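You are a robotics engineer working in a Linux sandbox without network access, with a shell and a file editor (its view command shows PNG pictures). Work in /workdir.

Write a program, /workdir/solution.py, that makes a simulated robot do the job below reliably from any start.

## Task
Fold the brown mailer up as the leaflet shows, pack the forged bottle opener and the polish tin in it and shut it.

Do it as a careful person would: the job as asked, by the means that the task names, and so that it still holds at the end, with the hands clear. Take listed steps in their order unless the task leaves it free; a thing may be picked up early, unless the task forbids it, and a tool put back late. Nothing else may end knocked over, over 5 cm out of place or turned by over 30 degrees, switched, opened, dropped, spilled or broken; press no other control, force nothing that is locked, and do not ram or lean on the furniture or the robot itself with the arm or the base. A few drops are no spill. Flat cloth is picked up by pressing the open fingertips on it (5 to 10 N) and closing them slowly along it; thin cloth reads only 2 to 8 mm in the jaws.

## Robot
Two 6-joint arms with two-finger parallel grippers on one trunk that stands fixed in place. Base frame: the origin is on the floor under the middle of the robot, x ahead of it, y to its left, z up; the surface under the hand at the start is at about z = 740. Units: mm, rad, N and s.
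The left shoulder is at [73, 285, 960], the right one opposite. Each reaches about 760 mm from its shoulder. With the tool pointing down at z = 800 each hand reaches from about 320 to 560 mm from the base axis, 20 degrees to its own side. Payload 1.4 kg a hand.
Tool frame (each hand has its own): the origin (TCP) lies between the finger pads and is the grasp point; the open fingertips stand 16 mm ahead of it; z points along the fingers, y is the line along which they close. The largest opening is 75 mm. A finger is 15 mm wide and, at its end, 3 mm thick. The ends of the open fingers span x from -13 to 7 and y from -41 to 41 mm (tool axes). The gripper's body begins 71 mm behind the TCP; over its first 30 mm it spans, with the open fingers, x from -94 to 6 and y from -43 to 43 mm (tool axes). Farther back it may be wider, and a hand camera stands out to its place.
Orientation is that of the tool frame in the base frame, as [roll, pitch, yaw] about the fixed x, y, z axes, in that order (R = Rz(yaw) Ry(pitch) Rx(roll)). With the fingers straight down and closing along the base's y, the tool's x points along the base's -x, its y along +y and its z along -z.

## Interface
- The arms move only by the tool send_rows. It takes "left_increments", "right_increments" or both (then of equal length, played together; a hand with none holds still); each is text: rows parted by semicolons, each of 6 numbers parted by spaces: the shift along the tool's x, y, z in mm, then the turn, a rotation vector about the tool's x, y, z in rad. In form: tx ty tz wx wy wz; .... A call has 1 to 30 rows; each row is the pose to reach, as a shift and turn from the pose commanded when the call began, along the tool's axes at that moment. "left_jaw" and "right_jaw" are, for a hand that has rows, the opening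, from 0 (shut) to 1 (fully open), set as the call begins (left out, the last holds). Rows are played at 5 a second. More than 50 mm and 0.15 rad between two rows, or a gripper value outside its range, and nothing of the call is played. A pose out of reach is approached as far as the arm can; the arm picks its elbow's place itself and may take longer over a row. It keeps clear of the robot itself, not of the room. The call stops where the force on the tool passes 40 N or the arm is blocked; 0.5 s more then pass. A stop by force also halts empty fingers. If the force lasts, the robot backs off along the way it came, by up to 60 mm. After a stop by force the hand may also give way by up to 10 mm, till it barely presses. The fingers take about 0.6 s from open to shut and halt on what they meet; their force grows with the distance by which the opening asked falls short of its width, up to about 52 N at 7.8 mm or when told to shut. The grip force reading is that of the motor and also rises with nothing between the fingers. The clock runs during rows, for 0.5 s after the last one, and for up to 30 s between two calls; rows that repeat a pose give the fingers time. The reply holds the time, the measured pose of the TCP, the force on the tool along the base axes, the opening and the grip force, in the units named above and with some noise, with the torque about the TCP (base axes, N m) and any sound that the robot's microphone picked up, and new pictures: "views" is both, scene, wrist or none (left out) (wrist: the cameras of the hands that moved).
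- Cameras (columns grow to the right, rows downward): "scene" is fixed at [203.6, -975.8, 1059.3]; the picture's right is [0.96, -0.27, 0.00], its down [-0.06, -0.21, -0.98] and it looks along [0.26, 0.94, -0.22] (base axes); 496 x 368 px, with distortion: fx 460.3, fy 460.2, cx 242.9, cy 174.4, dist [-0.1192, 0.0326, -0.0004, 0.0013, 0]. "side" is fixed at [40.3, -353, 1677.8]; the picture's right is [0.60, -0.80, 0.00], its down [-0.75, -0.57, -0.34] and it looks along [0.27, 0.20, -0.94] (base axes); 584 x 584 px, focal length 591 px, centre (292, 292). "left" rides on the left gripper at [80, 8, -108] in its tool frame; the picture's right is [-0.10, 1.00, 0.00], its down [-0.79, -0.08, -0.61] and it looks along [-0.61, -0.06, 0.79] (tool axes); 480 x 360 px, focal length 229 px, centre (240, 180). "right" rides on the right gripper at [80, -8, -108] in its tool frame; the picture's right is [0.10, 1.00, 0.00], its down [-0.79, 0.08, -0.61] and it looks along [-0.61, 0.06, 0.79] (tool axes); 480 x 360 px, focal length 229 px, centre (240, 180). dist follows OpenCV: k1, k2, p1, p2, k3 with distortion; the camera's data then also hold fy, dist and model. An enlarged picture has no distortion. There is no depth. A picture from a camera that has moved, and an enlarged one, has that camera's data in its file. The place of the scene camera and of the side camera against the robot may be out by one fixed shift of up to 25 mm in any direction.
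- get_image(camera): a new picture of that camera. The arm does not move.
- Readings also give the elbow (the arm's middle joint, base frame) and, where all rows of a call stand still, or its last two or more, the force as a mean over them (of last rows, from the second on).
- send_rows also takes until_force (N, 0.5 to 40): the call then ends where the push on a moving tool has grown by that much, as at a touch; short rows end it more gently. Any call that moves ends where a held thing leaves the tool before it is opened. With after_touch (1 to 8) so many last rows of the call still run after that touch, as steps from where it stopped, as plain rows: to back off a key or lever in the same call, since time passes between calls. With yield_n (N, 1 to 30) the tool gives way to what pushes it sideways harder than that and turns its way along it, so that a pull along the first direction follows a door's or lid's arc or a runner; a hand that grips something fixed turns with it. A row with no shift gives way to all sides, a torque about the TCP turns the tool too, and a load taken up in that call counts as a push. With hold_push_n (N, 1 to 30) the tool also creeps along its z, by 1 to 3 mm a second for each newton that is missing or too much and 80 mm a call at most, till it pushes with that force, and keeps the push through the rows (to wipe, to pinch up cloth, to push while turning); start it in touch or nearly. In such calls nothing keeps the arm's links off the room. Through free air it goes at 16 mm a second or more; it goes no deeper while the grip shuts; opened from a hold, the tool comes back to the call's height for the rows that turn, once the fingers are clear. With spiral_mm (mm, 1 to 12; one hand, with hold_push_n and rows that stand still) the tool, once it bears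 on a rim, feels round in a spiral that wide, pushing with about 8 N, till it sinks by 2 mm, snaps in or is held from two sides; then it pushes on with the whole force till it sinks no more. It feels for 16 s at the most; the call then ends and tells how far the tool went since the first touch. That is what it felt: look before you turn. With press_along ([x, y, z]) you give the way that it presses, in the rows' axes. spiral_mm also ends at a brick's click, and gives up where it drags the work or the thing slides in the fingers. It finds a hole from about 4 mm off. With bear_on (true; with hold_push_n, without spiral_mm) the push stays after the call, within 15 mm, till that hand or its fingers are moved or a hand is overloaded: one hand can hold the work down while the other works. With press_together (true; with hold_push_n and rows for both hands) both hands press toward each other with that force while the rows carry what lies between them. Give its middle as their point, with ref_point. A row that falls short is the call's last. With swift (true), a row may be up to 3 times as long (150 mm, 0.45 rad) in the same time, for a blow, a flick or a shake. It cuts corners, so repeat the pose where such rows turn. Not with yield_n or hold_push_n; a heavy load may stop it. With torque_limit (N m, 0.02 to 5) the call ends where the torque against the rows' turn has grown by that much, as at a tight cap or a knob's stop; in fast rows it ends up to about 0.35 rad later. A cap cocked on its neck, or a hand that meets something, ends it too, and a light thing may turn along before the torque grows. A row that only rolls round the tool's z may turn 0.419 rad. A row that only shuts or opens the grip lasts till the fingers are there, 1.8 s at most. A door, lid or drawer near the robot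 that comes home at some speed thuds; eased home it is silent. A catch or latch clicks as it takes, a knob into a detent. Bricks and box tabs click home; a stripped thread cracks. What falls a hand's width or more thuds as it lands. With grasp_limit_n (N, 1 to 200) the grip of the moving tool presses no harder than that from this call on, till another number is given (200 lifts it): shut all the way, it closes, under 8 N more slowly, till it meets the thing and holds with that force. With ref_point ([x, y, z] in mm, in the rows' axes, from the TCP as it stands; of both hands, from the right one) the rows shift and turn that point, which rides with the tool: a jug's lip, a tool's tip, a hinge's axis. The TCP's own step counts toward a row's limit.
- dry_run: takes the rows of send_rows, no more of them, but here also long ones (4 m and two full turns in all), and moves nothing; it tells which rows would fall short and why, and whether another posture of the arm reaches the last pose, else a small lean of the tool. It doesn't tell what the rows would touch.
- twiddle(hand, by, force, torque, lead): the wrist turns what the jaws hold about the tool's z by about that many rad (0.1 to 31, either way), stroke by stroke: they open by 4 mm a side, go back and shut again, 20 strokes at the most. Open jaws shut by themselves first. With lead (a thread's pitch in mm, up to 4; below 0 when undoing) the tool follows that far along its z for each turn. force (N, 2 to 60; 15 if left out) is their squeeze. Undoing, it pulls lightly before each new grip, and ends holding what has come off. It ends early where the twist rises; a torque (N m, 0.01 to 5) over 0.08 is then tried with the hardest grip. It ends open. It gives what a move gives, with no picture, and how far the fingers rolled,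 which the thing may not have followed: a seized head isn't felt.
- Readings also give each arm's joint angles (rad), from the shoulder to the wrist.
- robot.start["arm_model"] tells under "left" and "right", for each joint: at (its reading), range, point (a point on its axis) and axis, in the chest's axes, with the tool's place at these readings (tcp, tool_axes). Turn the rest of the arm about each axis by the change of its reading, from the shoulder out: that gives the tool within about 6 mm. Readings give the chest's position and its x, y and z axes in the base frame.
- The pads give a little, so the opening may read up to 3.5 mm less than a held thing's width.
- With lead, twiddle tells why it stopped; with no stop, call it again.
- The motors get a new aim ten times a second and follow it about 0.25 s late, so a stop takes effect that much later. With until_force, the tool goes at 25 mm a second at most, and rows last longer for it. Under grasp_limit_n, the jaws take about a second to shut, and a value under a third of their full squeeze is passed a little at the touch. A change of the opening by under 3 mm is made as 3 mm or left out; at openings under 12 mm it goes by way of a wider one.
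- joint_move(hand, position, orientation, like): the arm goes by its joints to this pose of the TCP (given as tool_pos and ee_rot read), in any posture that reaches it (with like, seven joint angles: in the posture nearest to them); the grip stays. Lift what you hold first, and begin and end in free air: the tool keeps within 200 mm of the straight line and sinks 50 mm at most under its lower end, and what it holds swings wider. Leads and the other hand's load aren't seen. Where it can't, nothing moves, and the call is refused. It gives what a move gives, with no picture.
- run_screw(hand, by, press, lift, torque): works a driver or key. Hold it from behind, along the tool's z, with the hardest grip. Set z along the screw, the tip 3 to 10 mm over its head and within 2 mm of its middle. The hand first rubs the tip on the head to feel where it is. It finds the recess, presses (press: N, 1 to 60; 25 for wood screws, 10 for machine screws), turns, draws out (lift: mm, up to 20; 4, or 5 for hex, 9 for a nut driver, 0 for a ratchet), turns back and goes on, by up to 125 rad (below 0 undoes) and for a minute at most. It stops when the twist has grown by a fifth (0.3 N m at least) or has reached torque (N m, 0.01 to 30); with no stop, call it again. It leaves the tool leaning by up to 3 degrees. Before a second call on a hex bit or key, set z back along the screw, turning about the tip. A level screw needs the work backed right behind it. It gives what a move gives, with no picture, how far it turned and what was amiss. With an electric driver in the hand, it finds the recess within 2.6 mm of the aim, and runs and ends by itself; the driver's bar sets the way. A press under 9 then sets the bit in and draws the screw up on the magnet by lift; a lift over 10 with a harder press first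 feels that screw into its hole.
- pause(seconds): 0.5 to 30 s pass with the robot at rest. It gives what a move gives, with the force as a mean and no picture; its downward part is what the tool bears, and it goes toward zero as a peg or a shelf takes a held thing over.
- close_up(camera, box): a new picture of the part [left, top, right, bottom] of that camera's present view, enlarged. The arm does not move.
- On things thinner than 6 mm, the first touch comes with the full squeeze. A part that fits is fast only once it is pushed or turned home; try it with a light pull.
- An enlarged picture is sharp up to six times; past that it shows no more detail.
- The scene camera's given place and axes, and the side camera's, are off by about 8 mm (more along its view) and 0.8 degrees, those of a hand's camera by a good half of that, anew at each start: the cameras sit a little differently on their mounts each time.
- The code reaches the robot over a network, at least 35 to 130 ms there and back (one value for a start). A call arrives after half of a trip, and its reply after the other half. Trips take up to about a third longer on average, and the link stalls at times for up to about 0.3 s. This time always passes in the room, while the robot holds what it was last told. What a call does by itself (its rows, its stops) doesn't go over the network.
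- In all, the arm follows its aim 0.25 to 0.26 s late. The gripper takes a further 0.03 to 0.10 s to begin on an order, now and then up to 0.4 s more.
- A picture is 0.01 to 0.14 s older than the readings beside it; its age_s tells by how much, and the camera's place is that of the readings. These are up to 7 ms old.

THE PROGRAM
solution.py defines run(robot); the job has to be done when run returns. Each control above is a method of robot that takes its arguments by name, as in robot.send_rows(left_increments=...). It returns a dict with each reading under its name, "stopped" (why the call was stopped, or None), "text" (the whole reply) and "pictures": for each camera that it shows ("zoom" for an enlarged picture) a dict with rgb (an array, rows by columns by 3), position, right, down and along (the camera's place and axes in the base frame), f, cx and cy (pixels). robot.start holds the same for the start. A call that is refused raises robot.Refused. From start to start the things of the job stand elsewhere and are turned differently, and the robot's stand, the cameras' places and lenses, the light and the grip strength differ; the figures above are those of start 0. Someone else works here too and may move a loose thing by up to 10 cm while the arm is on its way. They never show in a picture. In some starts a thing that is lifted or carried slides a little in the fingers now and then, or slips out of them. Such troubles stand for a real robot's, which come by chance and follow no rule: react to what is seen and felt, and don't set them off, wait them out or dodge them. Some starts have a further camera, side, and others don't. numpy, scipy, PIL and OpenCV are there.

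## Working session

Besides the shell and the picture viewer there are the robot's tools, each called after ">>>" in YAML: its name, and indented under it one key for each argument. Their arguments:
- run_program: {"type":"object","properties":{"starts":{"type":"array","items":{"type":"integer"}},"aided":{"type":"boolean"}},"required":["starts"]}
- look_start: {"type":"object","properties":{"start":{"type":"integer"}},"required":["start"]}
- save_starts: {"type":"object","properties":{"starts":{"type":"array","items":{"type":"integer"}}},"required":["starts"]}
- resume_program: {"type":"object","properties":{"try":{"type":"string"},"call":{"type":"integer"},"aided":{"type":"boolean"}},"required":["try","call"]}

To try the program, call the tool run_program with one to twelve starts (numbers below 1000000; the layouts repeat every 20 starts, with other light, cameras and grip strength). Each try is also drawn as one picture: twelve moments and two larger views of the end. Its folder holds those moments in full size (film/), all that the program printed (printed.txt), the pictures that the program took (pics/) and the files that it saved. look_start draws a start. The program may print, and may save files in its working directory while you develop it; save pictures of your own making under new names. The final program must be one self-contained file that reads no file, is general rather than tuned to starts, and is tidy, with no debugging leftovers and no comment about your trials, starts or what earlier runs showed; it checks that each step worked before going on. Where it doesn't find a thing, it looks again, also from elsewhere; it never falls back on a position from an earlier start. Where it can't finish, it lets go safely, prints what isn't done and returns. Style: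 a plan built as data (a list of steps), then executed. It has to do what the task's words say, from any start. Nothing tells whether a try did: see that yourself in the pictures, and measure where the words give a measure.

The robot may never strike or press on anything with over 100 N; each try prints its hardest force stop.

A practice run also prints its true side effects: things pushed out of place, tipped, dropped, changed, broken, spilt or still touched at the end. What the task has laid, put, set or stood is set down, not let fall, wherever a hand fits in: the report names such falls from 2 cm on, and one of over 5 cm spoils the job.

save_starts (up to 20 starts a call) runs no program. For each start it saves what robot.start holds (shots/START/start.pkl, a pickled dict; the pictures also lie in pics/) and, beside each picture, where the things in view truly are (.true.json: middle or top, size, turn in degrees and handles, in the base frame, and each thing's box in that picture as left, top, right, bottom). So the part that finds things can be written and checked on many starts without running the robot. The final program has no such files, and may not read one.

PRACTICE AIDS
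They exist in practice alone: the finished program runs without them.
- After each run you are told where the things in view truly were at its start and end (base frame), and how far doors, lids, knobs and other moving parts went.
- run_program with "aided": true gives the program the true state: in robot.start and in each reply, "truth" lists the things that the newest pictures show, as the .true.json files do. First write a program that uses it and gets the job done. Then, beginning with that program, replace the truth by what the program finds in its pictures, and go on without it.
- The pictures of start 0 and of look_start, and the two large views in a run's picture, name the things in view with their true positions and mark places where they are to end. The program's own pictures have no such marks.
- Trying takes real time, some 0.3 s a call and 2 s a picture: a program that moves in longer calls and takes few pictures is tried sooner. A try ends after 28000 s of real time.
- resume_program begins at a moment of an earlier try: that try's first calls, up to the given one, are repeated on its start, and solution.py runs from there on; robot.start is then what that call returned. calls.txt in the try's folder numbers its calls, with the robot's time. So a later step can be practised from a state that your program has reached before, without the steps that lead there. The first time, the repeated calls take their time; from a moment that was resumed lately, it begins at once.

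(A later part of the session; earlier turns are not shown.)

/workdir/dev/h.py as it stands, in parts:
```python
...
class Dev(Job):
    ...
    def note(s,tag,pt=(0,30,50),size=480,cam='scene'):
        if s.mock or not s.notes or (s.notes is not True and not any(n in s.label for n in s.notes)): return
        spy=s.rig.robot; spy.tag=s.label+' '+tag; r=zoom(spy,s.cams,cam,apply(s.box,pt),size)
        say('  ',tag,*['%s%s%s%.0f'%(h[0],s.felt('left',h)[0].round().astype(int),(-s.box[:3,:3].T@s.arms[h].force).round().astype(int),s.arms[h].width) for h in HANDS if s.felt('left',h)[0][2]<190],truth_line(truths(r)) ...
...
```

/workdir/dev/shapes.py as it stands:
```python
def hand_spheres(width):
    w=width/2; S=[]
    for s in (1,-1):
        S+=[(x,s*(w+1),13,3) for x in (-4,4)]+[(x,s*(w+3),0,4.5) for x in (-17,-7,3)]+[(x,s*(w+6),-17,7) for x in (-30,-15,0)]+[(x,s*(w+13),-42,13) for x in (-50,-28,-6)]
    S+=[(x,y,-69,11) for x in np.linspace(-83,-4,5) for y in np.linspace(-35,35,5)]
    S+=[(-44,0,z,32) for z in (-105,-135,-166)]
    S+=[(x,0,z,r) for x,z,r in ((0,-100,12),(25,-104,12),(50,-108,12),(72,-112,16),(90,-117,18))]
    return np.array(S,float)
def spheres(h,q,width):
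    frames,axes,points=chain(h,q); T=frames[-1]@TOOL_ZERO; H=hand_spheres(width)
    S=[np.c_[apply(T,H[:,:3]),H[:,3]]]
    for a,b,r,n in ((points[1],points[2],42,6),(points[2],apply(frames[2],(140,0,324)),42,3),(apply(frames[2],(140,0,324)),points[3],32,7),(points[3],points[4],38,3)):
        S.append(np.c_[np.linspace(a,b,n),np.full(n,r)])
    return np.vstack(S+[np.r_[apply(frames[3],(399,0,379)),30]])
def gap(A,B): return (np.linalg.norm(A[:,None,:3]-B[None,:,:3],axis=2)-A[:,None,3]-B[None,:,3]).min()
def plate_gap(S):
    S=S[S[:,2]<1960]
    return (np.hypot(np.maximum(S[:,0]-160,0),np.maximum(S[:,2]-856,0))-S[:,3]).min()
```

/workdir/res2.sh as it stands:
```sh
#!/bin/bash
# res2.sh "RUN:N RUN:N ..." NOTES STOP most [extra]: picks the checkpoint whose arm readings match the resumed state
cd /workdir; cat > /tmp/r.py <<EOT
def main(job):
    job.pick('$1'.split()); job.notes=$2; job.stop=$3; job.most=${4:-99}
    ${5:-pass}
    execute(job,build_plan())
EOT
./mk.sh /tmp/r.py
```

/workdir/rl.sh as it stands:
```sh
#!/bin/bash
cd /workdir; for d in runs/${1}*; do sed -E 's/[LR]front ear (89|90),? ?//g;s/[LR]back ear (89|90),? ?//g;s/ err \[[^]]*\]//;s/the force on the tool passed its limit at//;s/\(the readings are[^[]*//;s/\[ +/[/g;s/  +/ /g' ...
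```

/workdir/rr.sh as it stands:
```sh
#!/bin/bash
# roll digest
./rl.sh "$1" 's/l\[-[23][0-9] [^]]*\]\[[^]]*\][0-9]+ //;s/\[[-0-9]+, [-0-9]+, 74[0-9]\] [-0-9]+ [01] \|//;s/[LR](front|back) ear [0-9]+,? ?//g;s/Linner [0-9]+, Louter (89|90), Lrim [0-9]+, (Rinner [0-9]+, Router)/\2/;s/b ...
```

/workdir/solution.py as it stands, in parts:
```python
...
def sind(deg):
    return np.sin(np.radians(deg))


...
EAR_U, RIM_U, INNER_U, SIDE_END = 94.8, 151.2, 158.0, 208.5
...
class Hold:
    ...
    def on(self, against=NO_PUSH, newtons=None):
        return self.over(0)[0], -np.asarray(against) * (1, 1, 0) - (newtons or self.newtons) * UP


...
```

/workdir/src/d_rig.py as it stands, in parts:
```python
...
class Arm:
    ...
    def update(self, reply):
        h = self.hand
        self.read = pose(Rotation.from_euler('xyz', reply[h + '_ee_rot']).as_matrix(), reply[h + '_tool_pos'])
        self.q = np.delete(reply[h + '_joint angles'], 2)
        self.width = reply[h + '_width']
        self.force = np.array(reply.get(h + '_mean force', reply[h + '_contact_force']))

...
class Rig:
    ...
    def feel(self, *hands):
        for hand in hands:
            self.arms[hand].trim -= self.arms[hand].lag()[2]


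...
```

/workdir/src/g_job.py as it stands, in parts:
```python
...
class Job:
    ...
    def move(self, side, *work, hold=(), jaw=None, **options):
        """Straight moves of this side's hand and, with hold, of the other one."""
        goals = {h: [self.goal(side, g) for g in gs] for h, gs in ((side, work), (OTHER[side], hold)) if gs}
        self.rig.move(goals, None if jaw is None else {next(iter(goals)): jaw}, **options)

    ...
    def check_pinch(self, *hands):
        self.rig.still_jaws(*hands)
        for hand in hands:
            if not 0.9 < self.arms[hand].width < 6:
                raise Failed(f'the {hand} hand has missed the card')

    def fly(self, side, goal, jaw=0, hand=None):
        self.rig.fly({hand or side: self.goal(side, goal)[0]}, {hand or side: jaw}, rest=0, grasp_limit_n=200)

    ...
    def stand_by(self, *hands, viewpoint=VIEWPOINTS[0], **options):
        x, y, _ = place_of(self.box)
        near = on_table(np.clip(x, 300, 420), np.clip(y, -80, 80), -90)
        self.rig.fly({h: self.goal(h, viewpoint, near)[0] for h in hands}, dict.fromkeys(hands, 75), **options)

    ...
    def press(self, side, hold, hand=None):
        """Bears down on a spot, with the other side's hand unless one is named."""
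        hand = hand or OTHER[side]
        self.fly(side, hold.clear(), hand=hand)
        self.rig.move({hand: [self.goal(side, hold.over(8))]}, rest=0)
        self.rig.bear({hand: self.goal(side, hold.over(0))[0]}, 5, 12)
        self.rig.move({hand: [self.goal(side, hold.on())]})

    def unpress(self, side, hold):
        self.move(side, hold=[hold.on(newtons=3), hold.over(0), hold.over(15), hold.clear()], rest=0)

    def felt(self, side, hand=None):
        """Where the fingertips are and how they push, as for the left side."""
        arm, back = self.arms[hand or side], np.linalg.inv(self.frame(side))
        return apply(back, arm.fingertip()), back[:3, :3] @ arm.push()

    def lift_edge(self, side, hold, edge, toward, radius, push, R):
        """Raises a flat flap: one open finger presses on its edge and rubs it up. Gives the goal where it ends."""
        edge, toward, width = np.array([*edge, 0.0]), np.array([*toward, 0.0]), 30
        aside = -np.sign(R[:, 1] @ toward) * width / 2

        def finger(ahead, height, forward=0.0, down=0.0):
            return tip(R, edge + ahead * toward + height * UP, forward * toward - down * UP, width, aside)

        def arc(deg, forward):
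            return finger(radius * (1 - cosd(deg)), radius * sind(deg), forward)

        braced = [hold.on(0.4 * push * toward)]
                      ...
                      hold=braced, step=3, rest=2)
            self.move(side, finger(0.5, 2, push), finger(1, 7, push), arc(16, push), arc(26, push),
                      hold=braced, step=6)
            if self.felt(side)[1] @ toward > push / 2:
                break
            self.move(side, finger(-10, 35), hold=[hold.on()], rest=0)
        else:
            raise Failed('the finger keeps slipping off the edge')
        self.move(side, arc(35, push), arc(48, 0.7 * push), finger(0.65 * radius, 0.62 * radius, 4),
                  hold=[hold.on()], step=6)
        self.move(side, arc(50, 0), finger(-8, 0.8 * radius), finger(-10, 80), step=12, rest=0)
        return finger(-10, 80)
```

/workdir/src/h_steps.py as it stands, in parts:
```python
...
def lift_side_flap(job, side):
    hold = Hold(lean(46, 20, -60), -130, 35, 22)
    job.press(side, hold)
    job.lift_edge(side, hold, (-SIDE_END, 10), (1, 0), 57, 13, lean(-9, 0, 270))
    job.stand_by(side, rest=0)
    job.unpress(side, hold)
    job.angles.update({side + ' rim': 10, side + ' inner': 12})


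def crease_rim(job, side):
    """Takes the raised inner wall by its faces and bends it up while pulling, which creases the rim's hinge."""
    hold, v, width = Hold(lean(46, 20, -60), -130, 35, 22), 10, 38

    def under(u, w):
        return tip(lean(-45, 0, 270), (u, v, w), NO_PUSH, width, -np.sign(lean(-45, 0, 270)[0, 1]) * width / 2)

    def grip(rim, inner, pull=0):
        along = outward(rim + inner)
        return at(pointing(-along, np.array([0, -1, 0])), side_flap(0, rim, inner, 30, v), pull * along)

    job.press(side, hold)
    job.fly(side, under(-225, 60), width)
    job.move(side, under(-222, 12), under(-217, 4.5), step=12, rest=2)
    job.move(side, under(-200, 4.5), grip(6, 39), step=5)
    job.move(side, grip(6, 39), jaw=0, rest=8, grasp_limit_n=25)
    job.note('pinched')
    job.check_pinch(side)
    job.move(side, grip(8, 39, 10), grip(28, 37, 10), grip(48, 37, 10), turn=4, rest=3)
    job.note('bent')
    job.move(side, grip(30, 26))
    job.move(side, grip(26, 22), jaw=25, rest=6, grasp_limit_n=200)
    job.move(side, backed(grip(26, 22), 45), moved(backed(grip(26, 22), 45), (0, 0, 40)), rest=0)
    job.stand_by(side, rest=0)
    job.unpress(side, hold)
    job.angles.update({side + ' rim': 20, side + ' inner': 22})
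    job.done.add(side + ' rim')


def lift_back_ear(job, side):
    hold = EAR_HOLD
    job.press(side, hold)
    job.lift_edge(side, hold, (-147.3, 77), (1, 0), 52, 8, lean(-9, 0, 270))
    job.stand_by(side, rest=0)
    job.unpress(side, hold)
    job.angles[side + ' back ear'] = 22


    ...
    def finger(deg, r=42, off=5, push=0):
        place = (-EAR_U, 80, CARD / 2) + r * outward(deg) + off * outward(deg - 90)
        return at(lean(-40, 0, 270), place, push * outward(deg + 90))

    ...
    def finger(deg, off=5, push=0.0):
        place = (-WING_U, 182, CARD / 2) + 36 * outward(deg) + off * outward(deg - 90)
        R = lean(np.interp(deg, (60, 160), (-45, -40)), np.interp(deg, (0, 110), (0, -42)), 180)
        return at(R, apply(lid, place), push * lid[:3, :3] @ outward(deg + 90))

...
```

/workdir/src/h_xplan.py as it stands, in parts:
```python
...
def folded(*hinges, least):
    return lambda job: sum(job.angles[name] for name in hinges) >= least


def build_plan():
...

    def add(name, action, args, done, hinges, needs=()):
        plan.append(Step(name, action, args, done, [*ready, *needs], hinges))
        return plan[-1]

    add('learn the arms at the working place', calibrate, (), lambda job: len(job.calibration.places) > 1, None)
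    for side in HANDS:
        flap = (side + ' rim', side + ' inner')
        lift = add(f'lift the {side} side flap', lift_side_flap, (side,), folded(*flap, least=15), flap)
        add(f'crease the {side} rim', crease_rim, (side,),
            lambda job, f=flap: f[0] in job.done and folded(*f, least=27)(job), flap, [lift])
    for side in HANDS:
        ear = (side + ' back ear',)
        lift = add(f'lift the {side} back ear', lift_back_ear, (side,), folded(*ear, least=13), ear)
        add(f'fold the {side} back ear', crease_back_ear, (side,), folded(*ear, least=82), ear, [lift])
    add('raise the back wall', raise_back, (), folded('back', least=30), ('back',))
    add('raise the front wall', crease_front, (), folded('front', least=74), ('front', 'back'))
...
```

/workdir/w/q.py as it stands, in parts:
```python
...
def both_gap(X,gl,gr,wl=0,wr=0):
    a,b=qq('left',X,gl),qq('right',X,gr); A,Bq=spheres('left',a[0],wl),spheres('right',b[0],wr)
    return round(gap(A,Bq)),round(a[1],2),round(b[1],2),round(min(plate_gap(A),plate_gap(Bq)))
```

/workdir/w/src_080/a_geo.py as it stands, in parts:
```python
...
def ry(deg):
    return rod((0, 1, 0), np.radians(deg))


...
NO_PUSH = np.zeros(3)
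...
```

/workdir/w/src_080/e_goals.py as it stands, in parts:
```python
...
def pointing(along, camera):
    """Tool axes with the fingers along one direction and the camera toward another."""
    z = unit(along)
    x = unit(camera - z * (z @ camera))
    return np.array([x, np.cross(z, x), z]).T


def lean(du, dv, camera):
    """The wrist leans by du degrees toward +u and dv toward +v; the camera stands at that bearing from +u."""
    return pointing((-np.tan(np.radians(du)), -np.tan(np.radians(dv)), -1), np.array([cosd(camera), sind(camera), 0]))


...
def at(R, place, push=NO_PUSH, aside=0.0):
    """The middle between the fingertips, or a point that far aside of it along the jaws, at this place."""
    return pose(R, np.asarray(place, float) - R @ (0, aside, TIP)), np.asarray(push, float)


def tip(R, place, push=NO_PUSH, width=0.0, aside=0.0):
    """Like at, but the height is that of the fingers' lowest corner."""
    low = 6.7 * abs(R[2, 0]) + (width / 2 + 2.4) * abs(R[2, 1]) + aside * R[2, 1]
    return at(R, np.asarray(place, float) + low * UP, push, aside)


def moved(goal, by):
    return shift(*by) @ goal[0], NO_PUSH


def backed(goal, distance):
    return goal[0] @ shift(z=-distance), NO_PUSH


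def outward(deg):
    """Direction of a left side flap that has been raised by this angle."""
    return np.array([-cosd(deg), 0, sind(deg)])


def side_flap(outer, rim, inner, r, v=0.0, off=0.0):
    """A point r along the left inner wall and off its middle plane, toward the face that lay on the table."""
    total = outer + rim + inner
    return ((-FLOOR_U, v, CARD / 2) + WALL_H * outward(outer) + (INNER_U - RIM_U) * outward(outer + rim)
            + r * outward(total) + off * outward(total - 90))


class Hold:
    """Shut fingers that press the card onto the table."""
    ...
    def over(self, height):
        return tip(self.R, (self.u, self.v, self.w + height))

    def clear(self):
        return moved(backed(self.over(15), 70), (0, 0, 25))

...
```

>>> resume_program:
  try: "082_start14"
  call: 265
  aided: true

```text
start 14: the program ran to its end; ended at 700 s after 36 calls; force stops 0; side effects: none; picture: runs/088_start14/film.png
truly, at the start (base frame, mm): brown mailer middle [334.0, -61.0, 741.0], turned -73.0 degrees; forged bottle opener middle [376.0, -364.0, 750.0], turned -136.0 degrees; brown mailer inside top [337.0, -60.0, 743.0], turned -73.0 degrees; polish tin middle [304.0, 308.0, 750.0], turned 63.0 degrees; brown mailer right wall top middle [380.0, -209.0, 741.0], turned to 0.0 degrees (shut 90.0, open 0.0); brown mailer right front ear middle [291.0, -199.0, 741.0], turned to -0.0 degrees (shut 90.0, open 0.0); brown mailer left inner wall middle [278.0, 115.0, 741.0], turned to 0.0 degrees (shut 90.0, open 0.0); brown mailer left wall top middle [287.0, 87.0, 741.0], turned to 0.0 degrees (shut 90.0, open 0.0); brown mailer right outer wall middle [371.0, -180.0, 741.0], turned to -0.0 degrees (shut 90.0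, open 0.0); brown mailer right inner wall middle [389.0, -237.0, 741.0], turned to 0.0 degrees (shut 90.0, open 0.0); brown mailer left outer wall middle [296.0, 58.0, 741.0], turned to -0.0 degrees (shut 90.0, open 0.0); brown mailer left back ear middle [376.0, 78.0, 741.0], turned to 0.0 degrees (shut 90.0, open 0.0); brown mailer right back ear middle [447.0, -151.0, 741.0], turned to 0.0 degrees (shut 90.0, open 0.0); brown mailer left front ear middle [220.0, 29.0, 741.0], turned to -0.0 degrees (shut 90.0, open 0.0); brown mailer left lid wing middle [460.0, 90.0, 741.0], turned to 0.0 degrees (shut 90.0, open 0.0); brown mailer front wall middle [255.0, -86.0, 741.0], turned to 0.0 degrees (shut 90.0, open 0.0)
truly, at the end (base frame, mm): brown mailer middle [398.0, -15.0, 741.0], turned -92.0 degrees; forged bottle opener middle [376.0, -364.0, 750.0], turned -136.0 degrees; brown mailer inside top [402.0, -16.0, 743.0], turned -92.0 degrees; polish tin middle [304.0, 308.0, 750.0], turned 63.0 degrees; brown mailer right lid wing middle [453.0, -123.0, 851.0], turned to 0.2 degrees (shut 90.0, open 0.0); brown mailer left lid wing middle [459.0, 89.0, 851.0], turned to 0.2 degrees (shut 90.0, open 0.0); brown mailer right wall top middle [395.0, -111.0, 794.0], turned to 90.7 degrees (shut 90.0, open 0.0); brown mailer left wall top middle [400.0, 80.0, 795.0], turned to 85.9 degrees (shut 90.0, open 0.0); brown mailer right outer wall middle [394.0, -114.0, 768.0], turned to 89.5 degrees (shut 90.0, open 0.0); brown mailer left outer wall middle [401.0, 83.0, 768.0], turned to 89.5 degrees (shut 90.0, open 0.0); brown mailer right inner wall middle [395.0, -107.0, 768.0], turned to 88.6 degrees (shut 90.0, open 0.0); brown mailer left inner wall middle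 [400.0, 76.0, 769.0], turned to 93.3 degrees (shut 90.0, open 0.0); brown mailer right back ear middle [427.0, -112.0, 767.0], turned to 89.5 degrees (shut 90.0, open 0.0); brown mailer tuck flap middle [458.0, -17.0, 927.0], turned to -0.0 degrees (shut 90.0, open 0.0); brown mailer lid middle [456.0, -17.0, 849.0], turned to -0.7 degrees (shut 90.0, open 0.0); brown mailer front wall middle [341.0, -14.0, 768.0], turned to 89.4 degrees (shut 90.0, open 0.0)
truly, parts that move: brown mailer right wall top turns from 90 (shut) to 0 (open) degrees: 0 at the start, 0 to 98.4 on the way, 90.7 at the end; brown mailer right front ear turns from 90 (shut) to 0 (open) degrees: -0 at the start, -0 to 95 on the way, 89.5 at the end; brown mailer left inner wall turns from 90 (shut) to 0 (open) degrees: 0 at the start, 0 to 93.3 on the way, 93.3 at the end; brown mailer left wall top turns from 90 (shut) to 0 (open) degrees: 0 at the start, 0 to 86.2 on the way, 85.9 at the end; brown mailer right outer wall turns from 90 (shut) to 0 (open) degrees: -0 at the start, -0 to 90.5 on the way, 89.5 at the end; brown mailer right inner wall turns from 90 (shut) to 0 (open) degrees: 0 at the start, 0 to 109.3 on the way, 88.6 at the end; brown mailer left outer wall turns from 90 (shut) to 0 (open) degrees: -0 at the start, -0 to 89.5 on the way, 89.5 at the end; brown mailer left back ear turns from 90 (shut) to 0 (open) degrees: 0 at the start, 0 to 0 on the way, 0 at the end
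```

```bash
cd /workdir && sed -i 's/Linner \[0-9\]+, Louter 90,/Linner [0-9]+, Louter (89|90),/; s/(Rinner \[0-9\]+, Router)\/\\1/(Rinner [0-9]+, Router)\/\\2/' rr.sh; ./rr.sh 088
```

```text
resumed 082_start14:265:roll_the_right 0.0000
 80 r[85 -7 80][-2 2 0]0  back 86, front 88, Rinner 30, Router 80, Rrim 33
 over r[83 -6 47][0 0 -4]45  back 86, front 88, Rinner 47, Router 90, Rrim 70
 45 r[80 -7 28][-3 2 -3]35  back 86, front 88, Rinner 45, Router 90, Rrim 94
 65 r[82 -4 18][-3 1 -4]32  back 86, front 88, Rinner 52, Router 90, Rrim 98
 pinched r[93 -5 17][-1 0 -3]8  back 86, front 88, Rinner 109, Router 90, Rrim 71
 eased r[95 -10 13][1 1 -1]9  back 86, front 88, Rinner 106, Router 90, Rrim 75
 ~~ 286 heard: click, click
 down r[94 -9 10][1 1 -5]9  front 89, Rinner 100, Router 90, Rrim 81
OK roll_second_side #0 n=292 t=683 0.80 [387. -14. -92.]
 seated r[93 -4 58][1 2 -25]0  front 89, Linner 93, Lrim 86, Rinner 88, Router 90, Rrim 92
OK seat r #0 n=301 t=699 0.81 [387. -15. -92.] Rrim 84/91 Rinner 96/89
STOPPED
real 69 s  front 89, Rinner 89, Router 90, Rrim 91
```

```bash
cd /workdir && python3 - <<'EOF'
s=open('src/h_steps.py').read()
a=s.index("def crease_rim(job, side):"); b=s.index("def lift_back_ear(job, side):")
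s=s[:a]+'''def crease_rim(job, side):
    """Takes the raised inner wall by its faces and bends it up while pulling, which creases the rim's hinge."""
    hold, v, width = Hold(lean(46, 20, -60), -135, 35, 24), 10, 38

    def under(u, w):
        return tip(lean(-45, 0, 270), (u, v, w), NO_PUSH, width, -np.sign(lean(-45, 0, 270)[0, 1]) * width / 2)

    def grip(rim, inner, pull=0):
        return at(pointing(-outward(rim + inner), np.array([0, -1, 0])), side_flap(0, rim, inner, 30, v),
                  pull * outward(rim + inner + 12))

    job.press(side, hold)
    job.fly(side, under(-225, 60), width)
    job.move(side, under(-222, 12), under(-217, 4.5), step=12, rest=2)
    job.move(side, under(-200, 4.5), grip(6, 39), step=5)
    job.move(side, grip(6, 39), jaw=0, rest=8, grasp_limit_n=30)
    job.note('pinched')
    job.check_pinch(side)
    for rim, inner, pull in ((12, 36, 8), (22, 34, 13), (38, 32, 14), (56, 32, 14)):
        job.move(side, grip(rim, inner, pull), turn=4, rest=2)
        job.rig.feel(side)
        job.note('bent %d %.1f %s' % (rim, job.arms[side].trim, job.felt(side)[1].round()))
    job.move(side, grip(38, 22))
    job.move(side, grip(32, 20), jaw=25, rest=6, grasp_limit_n=200)
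    job.move(side, backed(grip(32, 20), 45), moved(backed(grip(32, 20), 45), (0, 0, 40)), rest=0)
    job.stand_by(side, rest=0)
    job.unpress(side, hold)
    job.angles.update({side + ' rim': 30, side + ' inner': 20})
    job.done.add(side + ' rim')


'''+s[b:]
open('src/h_steps.py','w').write(s)
EOF
python3 dev/mock.py crease_rim 2>&1 | tail -12; ./rl.sh 082_start6 | grep -E "side_flap|crease_rim"; ./rl.sh 082_start14 | grep -E "side_flap|crease_rim"
./res2.sh "082_start6:119:crease_the_right_rim 082_start14:60:crease_the_left_rim" "['crease_rim','lift_side']" "'back ear'" 3
```

```text
crease_rim:1477 | plate left 4,.,3,.
crease_rim:1478 | plate left 4,.,4,.
crease_rim:1479 | plate left 4,.,6,.
crease_rim:1482 | plate left 5,.,7,.
crease_rim:1485 | plate left 6,.,9,.
crease_rim:1477 | plate right 4,.,.,3
crease_rim:1478 | plate right 4,.,.,4
crease_rim:1479 | plate right 4,.,.,6
crease_rim:1482 | plate right 5,.,.,7
crease_rim:1485 | plate right 6,.,.,9
OK lift_side_flap l #0 n=87 t=186 0.89 [305. -9. -86.] Lrim 5/1 Linner 18/18
OK crease_rim l #0 n=104 t=225 0.88 [302. -8. -86.] Lrim 21/22 Linner 19/20
OK lift_side_flap r #0 n=119 t=256 0.88 [302. -8. -87.] Rrim 9/1 Rinner 21/30
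OK crease_rim r #0 n=136 t=295 0.87 [301. -8. -86.] Rrim 19/14 Rinner 24/30
OK lift_side_flap l #0 n=60 t=141 0.90 [308. -13. -85.] Lrim 8/1 Linner 21/24
OK crease_rim l #0 n=77 t=180 0.88 [306. -14. -85.] Lrim 15/17 Linner 23/24
OK lift_side_flap r #0 n=92 t=211 0.90 [306. -13. -86.] Rrim -2/1 Rinner 24/21
OK crease_rim r #0 n=109 t=250 0.88 [302. -13. -86.] Rrim 17/21 Rinner 22/22
```

```bash
cd /workdir && cat dev/mock.py; sed -n 1474,1486p solution.py; cat src/h_asurvey.py
```

```text
"""Kinematic stand-in for the robot: lints a dev program for reach and clearances."""
import sys,pickle,glob,runpy,os,numpy as np
from scipy.spatial.transform import Rotation
G=runpy.run_path('/workdir/solution.py'); globals().update({k:v for k,v in G.items() if not k.startswith('__')})
exec(open('/workdir/dev/clear.py').read())
Dev.felt=lambda s,side,hand=None:(np.zeros(3),np.array([20.,0,0]))
class Mock:
    is_mock=True
    class Refused(Exception): pass
    def __init__(s,r):
        s.q={h:np.delete(r[h+'_joint angles'],2) for h in HANDS}; s.T={h:fk(h,s.q[h]) for h in HANDS}; s.w={h:r[h+'_width'] for h in HANDS}; s.n=0; s.t=0; s.start=s.reply(); s.job=None
    def reply(s):
        r={'stopped':None,'text':'click','pictures':{},'t':s.t}
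        for h in HANDS:
            r.update({h+'_tool_pos':s.T[h][:3,3],h+'_ee_rot':Rotation.from_matrix(s.T[h][:3,:3]).as_euler('xyz'),h+'_joint angles':np.insert(s.q[h],2,0),h+'_width':s.w[h],h+'_contact_force':[0,0,0],h+'_finger_force':0})
        return r
    def send_rows(s,**k):
        s.n+=1; rows={h:[np.array(x.split(),float) for x in k[h+'_increments'].split(';')] for h in HANDS if h+'_increments' in k}
        T0=dict(s.T); worst={}; job=s.job; f=sys._getframe()
        while f and f.f_code.co_name!='play': f=f.f_back
        plan,first=f.f_locals['rows'],0; names=[]
        while f:
            if 'solution' in f.f_code.co_filename: names.append('%s:%d'%(f.f_code.co_name,f.f_lineno))
            f=f.f_back
        for h in rows:
            if h+'_jaw' in k: s.w[h]=max(2.2,k[h+'_jaw']*75)
        for i in range(len(next(iter(rows.values())))):
            s.t+=.2; C={}
            for h in rows:
                T=T0[h]@pose(rotv(rows[h][i][3:]),rows[h][i][:3]); d=inv(s.T[h])@T
                if np.linalg.norm(d[:3,3])>50 or np.linalg.norm(logr(d[:3,:3]))>.15: print(s.n,'ROW TOO LONG',h,i)
                s.T[h]=T; q,e=ik(h,T,s.q[h]); s.q[h]=plan[h][first+i][0]
                if e>1 or joint_room(q)<0.03: worst['reach '+h]=-round(e)
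                if job.box is not None and not getattr(job,'blind',0):
                    c=clear(inv(job.box)@job.arms[h].tool(s.q[h]),s.w[h],job.angles,tips=False)
                    if c[0]<2 and c[1]!='finger': key='%s %s/%s'%(h[0],c[1],c[2]); worst[key]=min(worst.get(key,99),c[0])
            S={h:spheres(h,ik(h,s.T[h],s.q[h])[0],s.w[h]) for h in HANDS}
            for name,d in [('arms',gap(S['left'],S['right']))]+[('plate '+h,plate_gap(S[h])) for h in rows]:
                if d<(26 if name=='arms' else 15): worst[name]=min(worst.get(name,99),round(d))
        s.t+=.6
        for key,v in worst.items():
            K=(' '.join(n for n in names[::-1] if n.split(':')[0] not in('play','move','fly','do','main','run','move_both','fly_both','slide')),key.replace('left ','L').replace('right ','R')); FOUND.setdefault(K,{})[CASE]=v
        return s.reply()
    def __getattr__(s,n): return lambda **k:s.reply()

FOUND={}
r=pickle.load(open('/workdir/shots/0/start.pkl','rb'))
os.makedirs('/tmp/m',exist_ok=True); os.chdir('/tmp/m')
only=sys.argv[1].split(',') if len(sys.argv)>1 and sys.argv[1] else None
CASES=eval(sys.argv[2]) if len(sys.argv)>2 else [(278,390,-18,0,0),(305,410,18,0,0),(290,400,0,25,6),(290,400,0,-25,-6)]
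for CASE,(x0,far,dx,dy,dyaw) in enumerate(CASES):
    m=Mock(r); job=Dev(m); m.job=job; job.mock=True; job.tray=on_table(far,0,-90); job.home=on_table(x0,0,-90); job.front=x0-130; job.box=job.home
    FOUND_=dict(FOUND); job.blind=1; job.stand_by(*HANDS); job.blind=0; FOUND.clear(); FOUND.update(FOUND_)
    for step in build_plan():
        if step.action in (calibrate,locate,park,drag_blank,pack): continue
        job.box=on_table((far if job.angles['back']>20 else x0)+dx,dy,-90+dyaw)
        skip=only and not any(o in step.action.__name__ for o in only); job.blind=skip; before=dict(FOUND)
        try: step.action(job,*step.args)
        except Failed as e:
            import traceback; FOUND.setdefault((' '.join(f'{f.name}:{f.lineno}' for f in traceback.extract_tb(e.__traceback__)[1:-3]),'FAILED '+str(e)[:40]),{})[CASE]=0
            if step.action is lift_side_flap: job.angles.update({step.args[0]+' rim':5,step.args[0]+' inner':22})
        job.look()
        if step.action is crease_rim: job.angles.update({step.args[0]+' rim':20,step.args[0]+' inner':25})
        if step.action is raise_back: job.angles['back']=42
        if skip: FOUND.clear(); FOUND.update(before)
last=None
for (where,key),v in FOUND.items():
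    print('' if where==last else '\n'+where,'|',key,','.join('%d'%v[c] if c in v else '.' for c in range(len(CASES))),end=''); last=where
print()

    job.press(side, hold)
    job.fly(side, under(-225, 60), width)
    job.move(side, under(-222, 12), under(-217, 4.5), step=12, rest=2)
    job.move(side, under(-200, 4.5), grip(6, 39), step=5)
    job.move(side, grip(6, 39), jaw=0, rest=8, grasp_limit_n=30)
    job.note('pinched')
    job.check_pinch(side)
    for rim, inner, pull in ((12, 36, 8), (22, 34, 13), (38, 32, 14), (56, 32, 14)):
        job.move(side, grip(rim, inner, pull), turn=4, rest=2)
        job.rig.feel(side)
        job.note('bent %d %.1f %s' % (rim, job.arms[side].trim, job.felt(side)[1].round()))
    job.move(side, grip(38, 22))
# ---------------------------------------------------------------- looking round
# Poses of the left hand as x, y, height over the table, and its turn inward, pitch and roll.

BLANK_SURVEY = [(300, 230, 280, 35, 5, 0), (380, 230, 240, 80, 0, 0), (400, 260, 280, 30, 15, 0), (270, 200, 260, 70, -10, 0)]
WARE_SURVEY = [(290, 300, 260, 0, 0, 0), (430, 290, 260, 0, 15, 0), (290, 300, 250, 0, -22, 0),
               (360, 400, 270, -25, 10, 0), (380, 180, 270, 0, 10, 0), (330, 330, 270, 70, 0, 0)]
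CLOSE_SURVEY = [(0, 150, 130, 60, 0, 0), (40, 130, 110, 110, 10, -10), (0, 140, 100, 20, -5, 30),
                (20, 140, 120, 0, 25, 0), (-20, 170, 90, 65, -18, 20), (-40, 150, 110, -30, 10, 20),
                (20, 130, 120, 70, 30, -25), (0, 130, 90, 45, 0, 0)]


def views_from(job, place, hands=HANDS, middle=(0, 0)):
    x, y, height, turn, pitch, roll = place
    poses = {h: pose(rz(-SIDE[h] * turn) @ ry(-pitch) @ rx(-SIDE[h] * roll) @ DOWN,
                     (middle[0] + x, middle[1] + SIDE[h] * y, TABLE_Z + height)) for h in hands}
    poses = {h: T for h, T in poses.items() if job.arms[h].joints_for(T) is not None}
    if not poses:
        return []
    job.rig.fly(poses, dict.fromkeys(poses, 75), rest=2, look=True)
    return job.rig.views()


def find_blank(job):
    """Finds the flat blank, and from where it lies the room that the table offers."""
    for place in BLANK_SURVEY:
        found = []
        for view in views_from(job, place):
            camera = job.arms[view.hand].camera(view.q)
            box, score = search_blank(view, camera)
            fit = box is not None and fit_camera(view, inv(box) @ camera, 30)
            if fit:
                found.append((score, box, view, fit))
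        if len(found) == 2 and abs(wrap(place_of(found[0][1])[2] - place_of(found[1][1])[2])) < 15:
            break
    else:
        raise Failed('the blank is not to be seen')
    job.box = between(found[0][1], found[1][1], 0.5)
    return [(view, fit) for _, _, view, fit in found]


def calibrate(job):
    """Learns both arms' errors from close views of the blank, which must lie still meanwhile."""
    calibration = job.calibration
    before = len(calibration.sightings), len(calibration.places), {h: a.errors for h, a in job.arms.items()}
    first = find_blank(job)
    calibration.places.append(place_of(job.box))
    for view, fit in first:
        calibration.add(view, *fit)
    middle = apply(job.box, (0, 40, 0))
    for place in CLOSE_SURVEY[:8 if before[1] else 5]:
        calibration.solve()
        for view in views_from(job, place, middle=(np.clip(middle[0], 300, 430), 0.7 * middle[1])):
            fit = fit_camera(view, inv(on_table(*calibration.places[-1])) @ job.arms[view.hand].camera(view.q), 20)
            if fit:
                calibration.add(view, *fit)
    calibration.solve()
    job.box = on_table(*calibration.places[-1])
    for arm in job.arms.values():
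        arm.calibrated = True
    if not before[1]:
        reach = apply(job.box, FLAT_POINTS)[:, 0]
        job.front = reach.min()
        job.home = on_table(np.clip(reach.max() - 240, 288, 305), 0, -90)
        job.tray = on_table(np.clip(reach.max() - 255, 390, 410), 0, -90)
    then = job.box
    job.look()
    if np.abs(twist(inv(then) @ job.box)).max() > 6:
        del calibration.sightings[before[0]:], calibration.places[before[1]:]
        for hand, errors in before[2].items():
            job.arms[hand].errors = errors
        raise Failed('the blank has moved meanwhile')
```

>>> resume_program:
  try: "082_start6"
  call: 119
  aided: true

```text
start 6: the program ran to its end; ended at 297 s after 25 calls; force stops 0; side effects: none; picture: runs/089_start6/film.png
truly, at the start (base frame, mm): brown mailer middle [508.0, 122.0, 741.0], turned 79.0 degrees; forged bottle opener middle [523.0, -261.0, 750.0], turned -133.0 degrees; brown mailer inside top [504.0, 123.0, 743.0], turned 79.0 degrees; polish tin middle [617.0, 431.0, 750.0], turned -136.0 degrees; brown mailer right lid wing middle [366.0, 258.0, 741.0], turned to 0.0 degrees (shut 90.0, open 0.0); brown mailer right back ear middle [451.0, 255.0, 741.0], turned to 0.0 degrees (shut 90.0, open 0.0); brown mailer right inner wall middle [544.0, 303.0, 741.0], turned to 0.0 degrees (shut 90.0, open 0.0); brown mailer right wall top middle [538.0, 274.0, 741.0], turned to 0.0 degrees (shut 90.0, open 0.0)
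truly, at the end (base frame, mm): brown mailer middle [302.0, -13.0, 742.0], turned -88.0 degrees; forged bottle opener middle [523.0, -261.0, 750.0], turned -133.0 degrees; brown mailer inside top [306.0, -12.0, 743.0], turned -88.0 degrees; polish tin middle [617.0, 431.0, 750.0], turned -136.0 degrees; brown mailer left inner wall middle [294.0, 164.0, 761.0], turned to 19.3 degrees (shut 90.0, open 0.0); brown mailer right inner wall middle [309.0, -188.0, 763.0], turned to 30.3 degrees (shut 90.0, open 0.0); brown mailer left wall top middle [295.0, 142.0, 743.0], turned to 22.2 degrees (shut 90.0, open 0.0); brown mailer right wall top middle [308.0, -167.0, 743.0], turned to 17.1 degrees (shut 90.0, open 0.0); brown mailer right front ear middle [225.0, -136.0, 742.0], turned to 0.0 degrees (shut 90.0, open 0.0); brown mailer left outer wall middle [296.0, 112.0, 742.0], turned to -0.1 degrees (shut 90.0, open 0.0); brown mailer right outer wall middle [307.0, -138.0, 742.0], turned to 0.2 degrees (shut 90.0, open 0.0); brown mailer left front ear middle [215.0, 104.0, 742.0], turned to 0.0 degrees (shut 90.0, open 0.0); brown mailer left back ear middle [378.0, 110.0, 742.0], turned to 0.2 degrees (shut 90.0, open 0.0); brown mailer right back ear middle [388.0, -129.0, 742.0], turned to 0.3 degrees (shut 90.0, open 0.0); brown mailer front wall middle [219.0, -16.0, 742.0], turned to 0.1 degrees (shut 90.0, open 0.0); brown mailer left lid wing middle [463.0, 100.0, 742.0], turned to 0.3 degrees (shut 90.0, open 0.0)
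truly, parts that move: brown mailer right lid wing turns from 90 (shut) to 0 (open) degrees: 0 at the start, 0 to 0.4 on the way, 0.3 at the end; brown mailer right back ear turns from 90 (shut) to 0 (open) degrees: 0 at the start, 0 to 0.4 on the way, 0.3 at the end; brown mailer right inner wall turns from 90 (shut) to 0 (open) degrees: 0 at the start, 0 to 64.1 on the way, 30.3 at the end; brown mailer right wall top turns from 90 (shut) to 0 (open) degrees: 0 at the start, -0.3 to 40.1 on the way, 17.1 at the end; brown mailer tuck flap turns from 90 (shut) to 0 (open) degrees: -0 at the start, -0 to 0.5 on the way, 0.4 at the end; brown mailer lid turns from 90 (shut) to 0 (open) degrees: -0 at the start, -0 to 0.2 on the way, 0.1 at the end; brown mailer back wall turns from 90 (shut) to 0 (open) degrees: -0 at the start, -0.1 to 0.4 on the way, 0 at the end; brown mailer left lid wing turns from 90 (shut) to 0 (open) degrees: 0 at the start, -0.1 to 0.4 on the way, 0.3 at the end
```

```bash
cd /workdir && ./rl.sh 089
```

```text
resumed 082_start6:119:crease_the_right_rim 0.0000
 pinched l[135 33 11][2 -1 -27]0 r[178 12 22][0 0 0]2 [303, -11, 742] -88 0 | Rinner 40, Rrim 4
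 bent 12 -1.9 [-5. -0. 9.] l[135 33 10][2 -1 -27]0 r[178 13 23][2 1 6]2 [302, -12, 742] -87 0 | Rinner 40, Rrim 8
 bent 22 -3.0 [-5. -0. 12.] l[135 33 10][2 -1 -27]0 r[176 12 26][2 -1 9]2 [302, -12, 742] -87 0 | Rinner 43, Rrim 13
 bent 38 -3.7 [-1. -0. 13.] l[135 33 10][2 -1 -27]0 r[168 11 30][0 0 10]2 [302, -12, 742] -87 0 | Rinner 51, Rrim 19
 bent 56 -2.2 [3. -1. 10.] l[135 32 10][2 -1 -26]0 r[157 12 35][-3 4 9]2 [302, -12, 742] -87 0 | Rinner 48, Rrim 40
OK crease_rim r #0 n=144 t=297 0.86 [301. -9. -87.] Rrim 25/17 Rinner 22/30
STOPPED
real 48 s [302, -13, 742] -88 0 | Linner 19, Lrim 22, Rinner 30, Rrim 17
```

```bash
cd /workdir && python3 - <<'EOF'
s=open('src/g_job.py').read()
s=s.replace("def lift_edge(self, side, hold, edge, toward, radius, push, R):","def lift_edge(self, side, hold, edge, radius, push, top):")
s=s.replace('''one open finger presses on its edge and rubs it up. Gives the goal where it ends."""
        edge, toward, width = np.array([*edge, 0.0]), np.array([*toward, 0.0]), 30
''','''one open finger presses on its edge and rubs it up to the top angle."""
        edge, toward, R, width = np.array([*edge, 0.0]), np.array([1.0, 0, 0]), lean(-9, 0, 270), 30
''')
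a=s.index("        self.move(side, arc(35, push), arc(48, 0.7 * push)")
s=s[:a]+'''        self.move(side, arc((26 + top) / 2, push), arc(top, 0.8 * push), hold=[hold.on()], step=6, rest=2)
        self.move(side, arc(top, 0), finger(-8, radius * sind(top)), finger(-10, 80), step=12, rest=0)


'''
open('src/g_job.py','w').write(s)
s=open('src/h_steps.py').read()
s=s.replace("job.lift_edge(side, hold, (-SIDE_END, 10), (1, 0), 57, 13, lean(-9, 0, 270))","job.lift_edge(side, hold, (-SIDE_END, 10), 52, 13, 38 + 4 * job.attempt)")
s=s.replace("job.lift_edge(side, hold, (-147.3, 77), (1, 0), 52, 8, lean(-9, 0, 270))","job.lift_edge(side, hold, (-147.3, 77), 52, 8, 48)")
s=s.replace("job.angles.update({side + ' rim': 10, side + ' inner': 12})","job.angles.update({side + ' rim': 2, side + ' inner': 17})")
s=s.replace("""    for rim, inner, pull in ((12, 36, 8), (22, 34, 13), (38, 32, 14), (56, 32, 14)):
        job.move(side, grip(rim, inner, pull), turn=4, rest=2)""","""    for rim, pull in ((10, 8), (18, 13), (36, 14), (most - 12, 14), (most, 14)):
        job.move(side, grip(rim, 34, pull), turn=4, rest=2)""")
s=s.replace("""    hold, v, width = Hold(lean(46, 20, -60), -135, 35, 24), 10, 38
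""","""    hold, v, width = Hold(lean(46, 20, -60), -135, 35, 24), 10, 38
    most = np.clip(2.75 * (job.angles[side + ' rim'] + job.angles[side + ' inner']) + 4, 56, 72)
""")
open('src/h_steps.py','w').write(s)
s=open('src/h_xplan.py').read()
s=s.replace("folded(*flap, least=15)","folded(*flap, least=13)")
open('src/h_xplan.py','w').write(s)
s=open('dev/mock.py').read()
s=s.replace("        if step.action is crease_rim: job.angles","        if step.action is lift_side_flap: job.angles[step.args[0]+' inner']=28\n        if step.action is crease_rim: job.angles")
s=s.replace("[(278,390,-18,0,0),(305,410,18,0,0),(290,400,0,25,6),(290,400,0,-25,-6)]","[(288,390,-12,0,0),(305,410,14,0,0),(296,400,0,25,6),(296,400,0,-25,-6)]")
open('dev/mock.py','w').write(s)
EOF
./res2.sh "082_start6:104:lift_the_right_side 082_start14:45:lift_the_left_side" "['crease_rim','lift_side']" "'back ear'" 5; python3 dev/mock.py crease_rim,lift_side 2>&1 | tail -22; grep -n "most - 12" solution.py
```

```text
crease_rim:1482 | arms -7,-7,-2,-13
crease_rim:1485 | arms 17,17,18,11
crease_rim:1476 | plate left .,.,9,.
crease_rim:1477 | plate left .,.,10,.
crease_rim:1478 | plate left .,.,12,.
crease_rim:1482 | plate left .,.,12,.
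crease_rim:1476 | plate right .,.,.,9
crease_rim:1477 | plate right .,.,.,10
crease_rim:1478 | plate right .,.,.,12
crease_rim:1482 | plate right .,.,.,12
1481:    for rim, pull in ((10, 8), (18, 13), (36, 14), (most - 12, 14), (most, 14)):
```

```bash
cd /workdir && cat w/q.py; cat dev/clear.py | head -70; grep -n "def can_pose" -A16 src/h_awares.py
```

```text
import runpy,pickle,sys,numpy as np
G=runpy.run_path('/workdir/solution.py'); globals().update({k:v for k,v in G.items() if not k.startswith('__')})
exec(open('/workdir/dev/clear.py').read())
ARM={h:Arm(h) for h in HANDS}
for h,a in ARM.items(): a.q=np.array([0.3,0.7,1.3,1.0,1.57,0.0])
def qq(h,X,g,side='left'):
    B=on_table(X,0,-90); T=B@g[0] if side=='left' else B@MIRROR_U@g[0]@MIRROR_Y
    t,short=ik(h,T,ARM[h].q,False); q=t-ARM[h].bend(gravity_torques(h,t),ARM[h].errors)
    return q,(joint_room(q) if short<.3 else -9)
def both_gap(X,gl,gr,wl=0,wr=0):
    a,b=qq('left',X,gl),qq('right',X,gr); A,Bq=spheres('left',a[0],wl),spheres('right',b[0],wr)
    return round(gap(A,Bq)),round(a[1],2),round(b[1],2),round(min(plate_gap(A),plate_gap(Bq)))
"""Offline clearances: gripper against panels, table, plate and the other arm."""
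from scipy.spatial import ConvexHull
exec(open('/workdir/dev/shapes.py').read())
def _pts():
    P={}
    for n,p in PANELS.items():
        o=np.array(p[3],float); u,v=np.meshgrid(np.arange(o[:,0].min(),o[:,0].max(),5),np.arange(o[:,1].min(),o[:,1].max(),5)); m=inside(p[3],u,v)
        q=np.vstack([np.c_[u[m],v[m]],edge_samples(p[3],3)[0],o]); P[n]=np.c_[q,np.full(len(q),1.5)]
    return P
_P=_pts(); _H={}; _C={}
def hulls(W):
    W=round(W)
    if W not in _H:
        parts=gripper_parts(W)+[np.array([(x,y,z) for x in (-14,72) for y in (-8,8) for z in (-96,-118)],float)]
        _H[W]=([ConvexHull(p).equations for p in parts],np.vstack(parts))
    return _H[W]
PARTN=['tip','finger','tip','finger','body','motor','camera','bracket']
def cloud(angles):
    k=tuple(sorted((a,round(b)) for a,b in angles.items()))
    if k not in _C:
        F=panel_frames(angles); _C[k]=(np.vstack([apply(F[n],p) for n,p in _P.items()]),np.concatenate([[n]*len(p) for n,p in _P.items()]))
    return _C[k]
def clear(T,W,angles,skip=(),tips=True):
    """T: tool in the box frame. Least clearance to the panels, with names."""
    P,N=cloud(angles); m=~np.isin(N,skip) if skip else slice(None); p=apply(inv(T),P[m]); N=N[m]; best=(99,'','')
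    for E,name in zip(hulls(W)[0],PARTN):
        if name=='tip' and not tips: continue
        d=(p@E[:,:3].T+E[:,3]).max(1)-1.5; i=d.argmin()
        if d[i]<best[0]: best=(round(d[i]),name,str(N[i]))
    V=hulls(W)[1]; w=apply(T,V[V[:,2]<0])[:,2].min()
    if w<best[0]: best=(round(w),'hand','table')
    return best
MU=np.diag([-1.,1,1,1]); MY=np.diag([1.,-1,1,1])
def own(h,T): return T if h=='left' else MU@T@MY
32:def can_pose(arm, T):
33-    """Whether the arm reaches this pose with the hand clear of the table and of the robot's own plate."""
34-    points = apply(T, np.vstack(gripper_parts(0)[4:]))
35-    plate = np.hypot(np.maximum(points[:, 0] - 160, 0), np.maximum(points[:, 2] - 856, 0))
36-    return plate.min() > 25 and points[:, 2].min() > TABLE_Z + 9 and arm.joints_for(T) is not None
37-
38-
39-def can_take(arm, R, place):
40-    return all(can_pose(arm, T) for T in (grip_at(R, place)[0], grip_at(R, place, 35)[0], hover(R, place)))
41-
42-
43-def bearing_of(R):
44-    return np.degrees(np.arctan2(R[1, 0], R[0, 0]))
45-
46-
47-def grips(job, name, lies, R):
48-    """The ways in which a hand that leans like R, turned about the upright, can take a ware: the easiest first."""
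```

```bash
cd /workdir && cat > /tmp/a.py <<'EOF'
exec(open('/workdir/w/q.py').read())
def grip(rim,inner,v,yaw=0):
    R=pointing(-outward(rim+inner),np.array([0,-1,0])); R=R@ry(yaw)
    return at(R,side_flap(0,rim,inner,30,v))
for H in [(46,20,-60,-135,35),(46,20,-60,-130,35),(55,20,-60,-135,35),(52,30,-60,-135,40),(52,35,-90,-135,42),(50,0,-60,-135,35),(50,-30,-60,-135,-35),(50,-35,-20,-135,-40)]:
    h=Hold(lean(*H[:3]),*H[3:])
    for v,yaw in ((10,0),(-10,0),(-10,15),(-10,-15),(20,-15)):
        print(H,v,yaw,[both_gap(296,grip(r,34,v,yaw),h.over(0),3,0) for r in (10,56,72)], clear(h.over(0)[0],0,{},tips=False))
EOF
python3 /tmp/a.py | sed 's/np.float64//g'
```

```text
(46, 20, -60, -135, 35) 10 0 [(44, (0.73), (0.78), 40), (5, (0.92), (0.78), 62), (-19, (0.7), (0.78), 59)] (10, 'finger', 'left outer')
(46, 20, -60, -135, 35) -10 0 [(54, (0.7), (0.78), 20), (6, (0.9), (0.78), 49), (-11, (0.72), (0.78), 45)] (10, 'finger', 'left outer')
(46, 20, -60, -135, 35) -10 15 [(50, (0.76), (0.78), 59), (-13, (0.66), (0.78), 62), (-20, (0.47), (0.78), 62)] (10, 'finger', 'left outer')
(46, 20, -60, -135, 35) -10 -15 [(55, (0.39), (0.78), -11), (23, (0.65), (0.78), 11), (3, (0.88), (0.78), 6)] (10, 'finger', 'left outer')
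(46, 20, -60, -135, 35) 20 -15 [(41, (0.51), (0.78), 19), (10, (0.76), (0.78), 29), (-11, (0.96), (0.78), 26)] (10, 'finger', 'left outer')
(46, 20, -60, -130, 35) 10 0 [(48, (0.73), (0.78), 40), (4, (0.92), (0.78), 62), (-15, (0.7), (0.78), 59)] (10, 'finger', 'left outer')
(46, 20, -60, -130, 35) -10 0 [(58, (0.7), (0.78), 20), (7, (0.9), (0.78), 49), (-6, (0.72), (0.78), 45)] (10, 'finger', 'left outer')
(46, 20, -60, -130, 35) -10 15 [(54, (0.76), (0.78), 59), (-13, (0.66), (0.78), 62), (-18, (0.47), (0.78), 62)] (10, 'finger', 'left outer')
(46, 20, -60, -130, 35) -10 -15 [(59, (0.39), (0.78), -11), (27, (0.65), (0.78), 11), (5, (0.88), (0.78), 6)] (10, 'finger', 'left outer')
(46, 20, -60, -130, 35) 20 -15 [(45, (0.51), (0.78), 19), (15, (0.76), (0.78), 29), (-9, (0.96), (0.78), 26)] (10, 'finger', 'left outer')
(55, 20, -60, -135, 35) 10 0 [(44, (0.73), (0.7), 40), (10, (0.92), (0.7), 62), (-5, (0.7), (0.7), 59)] (5, 'body', 'back')
(55, 20, -60, -135, 35) -10 0 [(54, (0.7), (0.7), 20), (15, (0.9), (0.7), 49), (2, (0.72), (0.7), 45)] (5, 'body', 'back')
(55, 20, -60, -135, 35) -10 15 [(50, (0.76), (0.7), 59), (-7, (0.66), (0.7), 62), (-13, (0.47), (0.7), 62)] (5, 'body', 'back')
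(55, 20, -60, -135, 35) -10 -15 [(55, (0.39), (0.7), -11), (35, (0.65), (0.7), 11), (10, (0.88), (0.7), 6)] (5, 'body', 'back')
(55, 20, -60, -135, 35) 20 -15 [(41, (0.51), (0.7), 19), (24, (0.76), (0.7), 29), (-2, (0.96), (0.7), 26)] (5, 'body', 'back')
(52, 30, -60, -135, 40) 10 0 [(46, (0.73), (0.63), 40), (13, (0.92), (0.63), 62), (-4, (0.7), (0.63), 59)] (5, 'body', 'back')
(52, 30, -60, -135, 40) -10 0 [(58, (0.7), (0.63), 20), (17, (0.9), (0.63), 49), (4, (0.72), (0.63), 45)] (5, 'body', 'back')
(52, 30, -60, -135, 40) -10 15 [(53, (0.76), (0.63), 59), (-9, (0.66), (0.63), 62), (-16, (0.47), (0.63), 62)] (5, 'body', 'back')
(52, 30, -60, -135, 40) -10 -15 [(59, (0.39), (0.63), -11), (38, (0.65), (0.63), 11), (20, (0.88), (0.63), 6)] (5, 'body', 'back')
(52, 30, -60, -135, 40) 20 -15 [(43, (0.51), (0.63), 19), (24, (0.76), (0.63), 29), (-2, (0.96), (0.63), 26)] (5, 'body', 'back')
(52, 35, -90, -135, 42) 10 0 [(47, (0.73), (0.58), 40), (21, (0.92), (0.58), 62), (1, (0.7), (0.58), 59)] (-11, 'hand', 'table')
(52, 35, -90, -135, 42) -10 0 [(58, (0.7), (0.58), 20), (21, (0.9), (0.58), 49), (6, (0.72), (0.58), 45)] (-11, 'hand', 'table')
(52, 35, -90, -135, 42) -10 15 [(53, (0.76), (0.58), 59), (2, (0.66), (0.58), 62), (-11, (0.47), (0.58), 62)] (-11, 'hand', 'table')
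(52, 35, -90, -135, 42) -10 -15 [(60, (0.39), (0.58), -11), (46, (0.65), (0.58), 11), (34, (0.88), (0.58), 6)] (-11, 'hand', 'table')
(52, 35, -90, -135, 42) 20 -15 [(44, (0.51), (0.58), 19), (28, (0.76), (0.58), 29), (8, (0.96), (0.58), 26)] (-11, 'hand', 'table')
(50, 0, -60, -135, 35) 10 0 [(42, (0.73), (0.95), 40), (-8, (0.92), (0.95), 62), (-19, (0.7), (0.95), 59)] (9, 'finger', 'left outer')
(50, 0, -60, -135, 35) -10 0 [(53, (0.7), (0.95), 20), (-1, (0.9), (0.95), 49), (-12, (0.72), (0.95), 45)] (9, 'finger', 'left outer')
(50, 0, -60, -135, 35) -10 15 [(49, (0.76), (0.95), 59), (-7, (0.66), (0.95), 62), (-22, (0.47), (0.95), 62)] (9, 'finger', 'left outer')
(50, 0, -60, -135, 35) -10 -15 [(54, (0.39), (0.95), -11), (22, (0.65), (0.95), 11), (-6, (0.88), (0.95), 6)] (9, 'finger', 'left outer')
(50, 0, -60, -135, 35) 20 -15 [(40, (0.51), (0.95), 19), (12, (0.76), (0.95), 29), (-12, (0.96), (0.95), 26)] (9, 'finger', 'left outer')
(50, -30, -60, -135, -35) 10 0 [(52, (0.73), (0.77), -18), (6, (0.92), (0.77), -18), (-11, (0.7), (0.77), -18)] (7, 'finger', 'left outer')
(50, -30, -60, -135, -35) -10 0 [(40, (0.7), (0.77), -18), (-6, (0.9), (0.77), -18), (-12, (0.72), (0.77), -18)] (7, 'finger', 'left outer')
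(50, -30, -60, -135, -35) -10 15 [(41, (0.76), (0.77), -18), (8, (0.66), (0.77), -18), (-9, (0.47), (0.77), -18)] (7, 'finger', 'left outer')
(50, -30, -60, -135, -35) -10 -15 [(39, (0.39), (0.77), -18), (-8, (0.65), (0.77), -18), (-17, (0.88), (0.77), -18)] (7, 'finger', 'left outer')
(50, -30, -60, -135, -35) 20 -15 [(58, (0.51), (0.77), -18), (-2, (0.76), (0.77), -18), (-15, (0.96), (0.77), -18)] (7, 'finger', 'left outer')
(50, -35, -20, -135, -40) 10 0 [(56, (0.73), (0.79), 6), (17, (0.92), (0.79), 6), (1, (0.7), (0.79), 6)] (-7, 'hand', 'table')
(50, -35, -20, -135, -40) -10 0 [(42, (0.7), (0.79), 6), (17, (0.9), (0.79), 6), (-2, (0.72), (0.79), 6)] (-7, 'hand', 'table')
(50, -35, -20, -135, -40) -10 15 [(43, (0.76), (0.79), 6), (27, (0.66), (0.79), 6), (7, (0.47), (0.79), 6)] (-7, 'hand', 'table')
(50, -35, -20, -135, -40) -10 -15 [(41, (0.39), (0.79), -11), (-3, (0.65), (0.79), 6), (-10, (0.88), (0.79), 6)] (-7, 'hand', 'table')
(50, -35, -20, -135, -40) 20 -15 [(63, (0.51), (0.79), 6), (-3, (0.76), (0.79), 6), (-11, (0.96), (0.79), 6)] (-7, 'hand', 'table')
```

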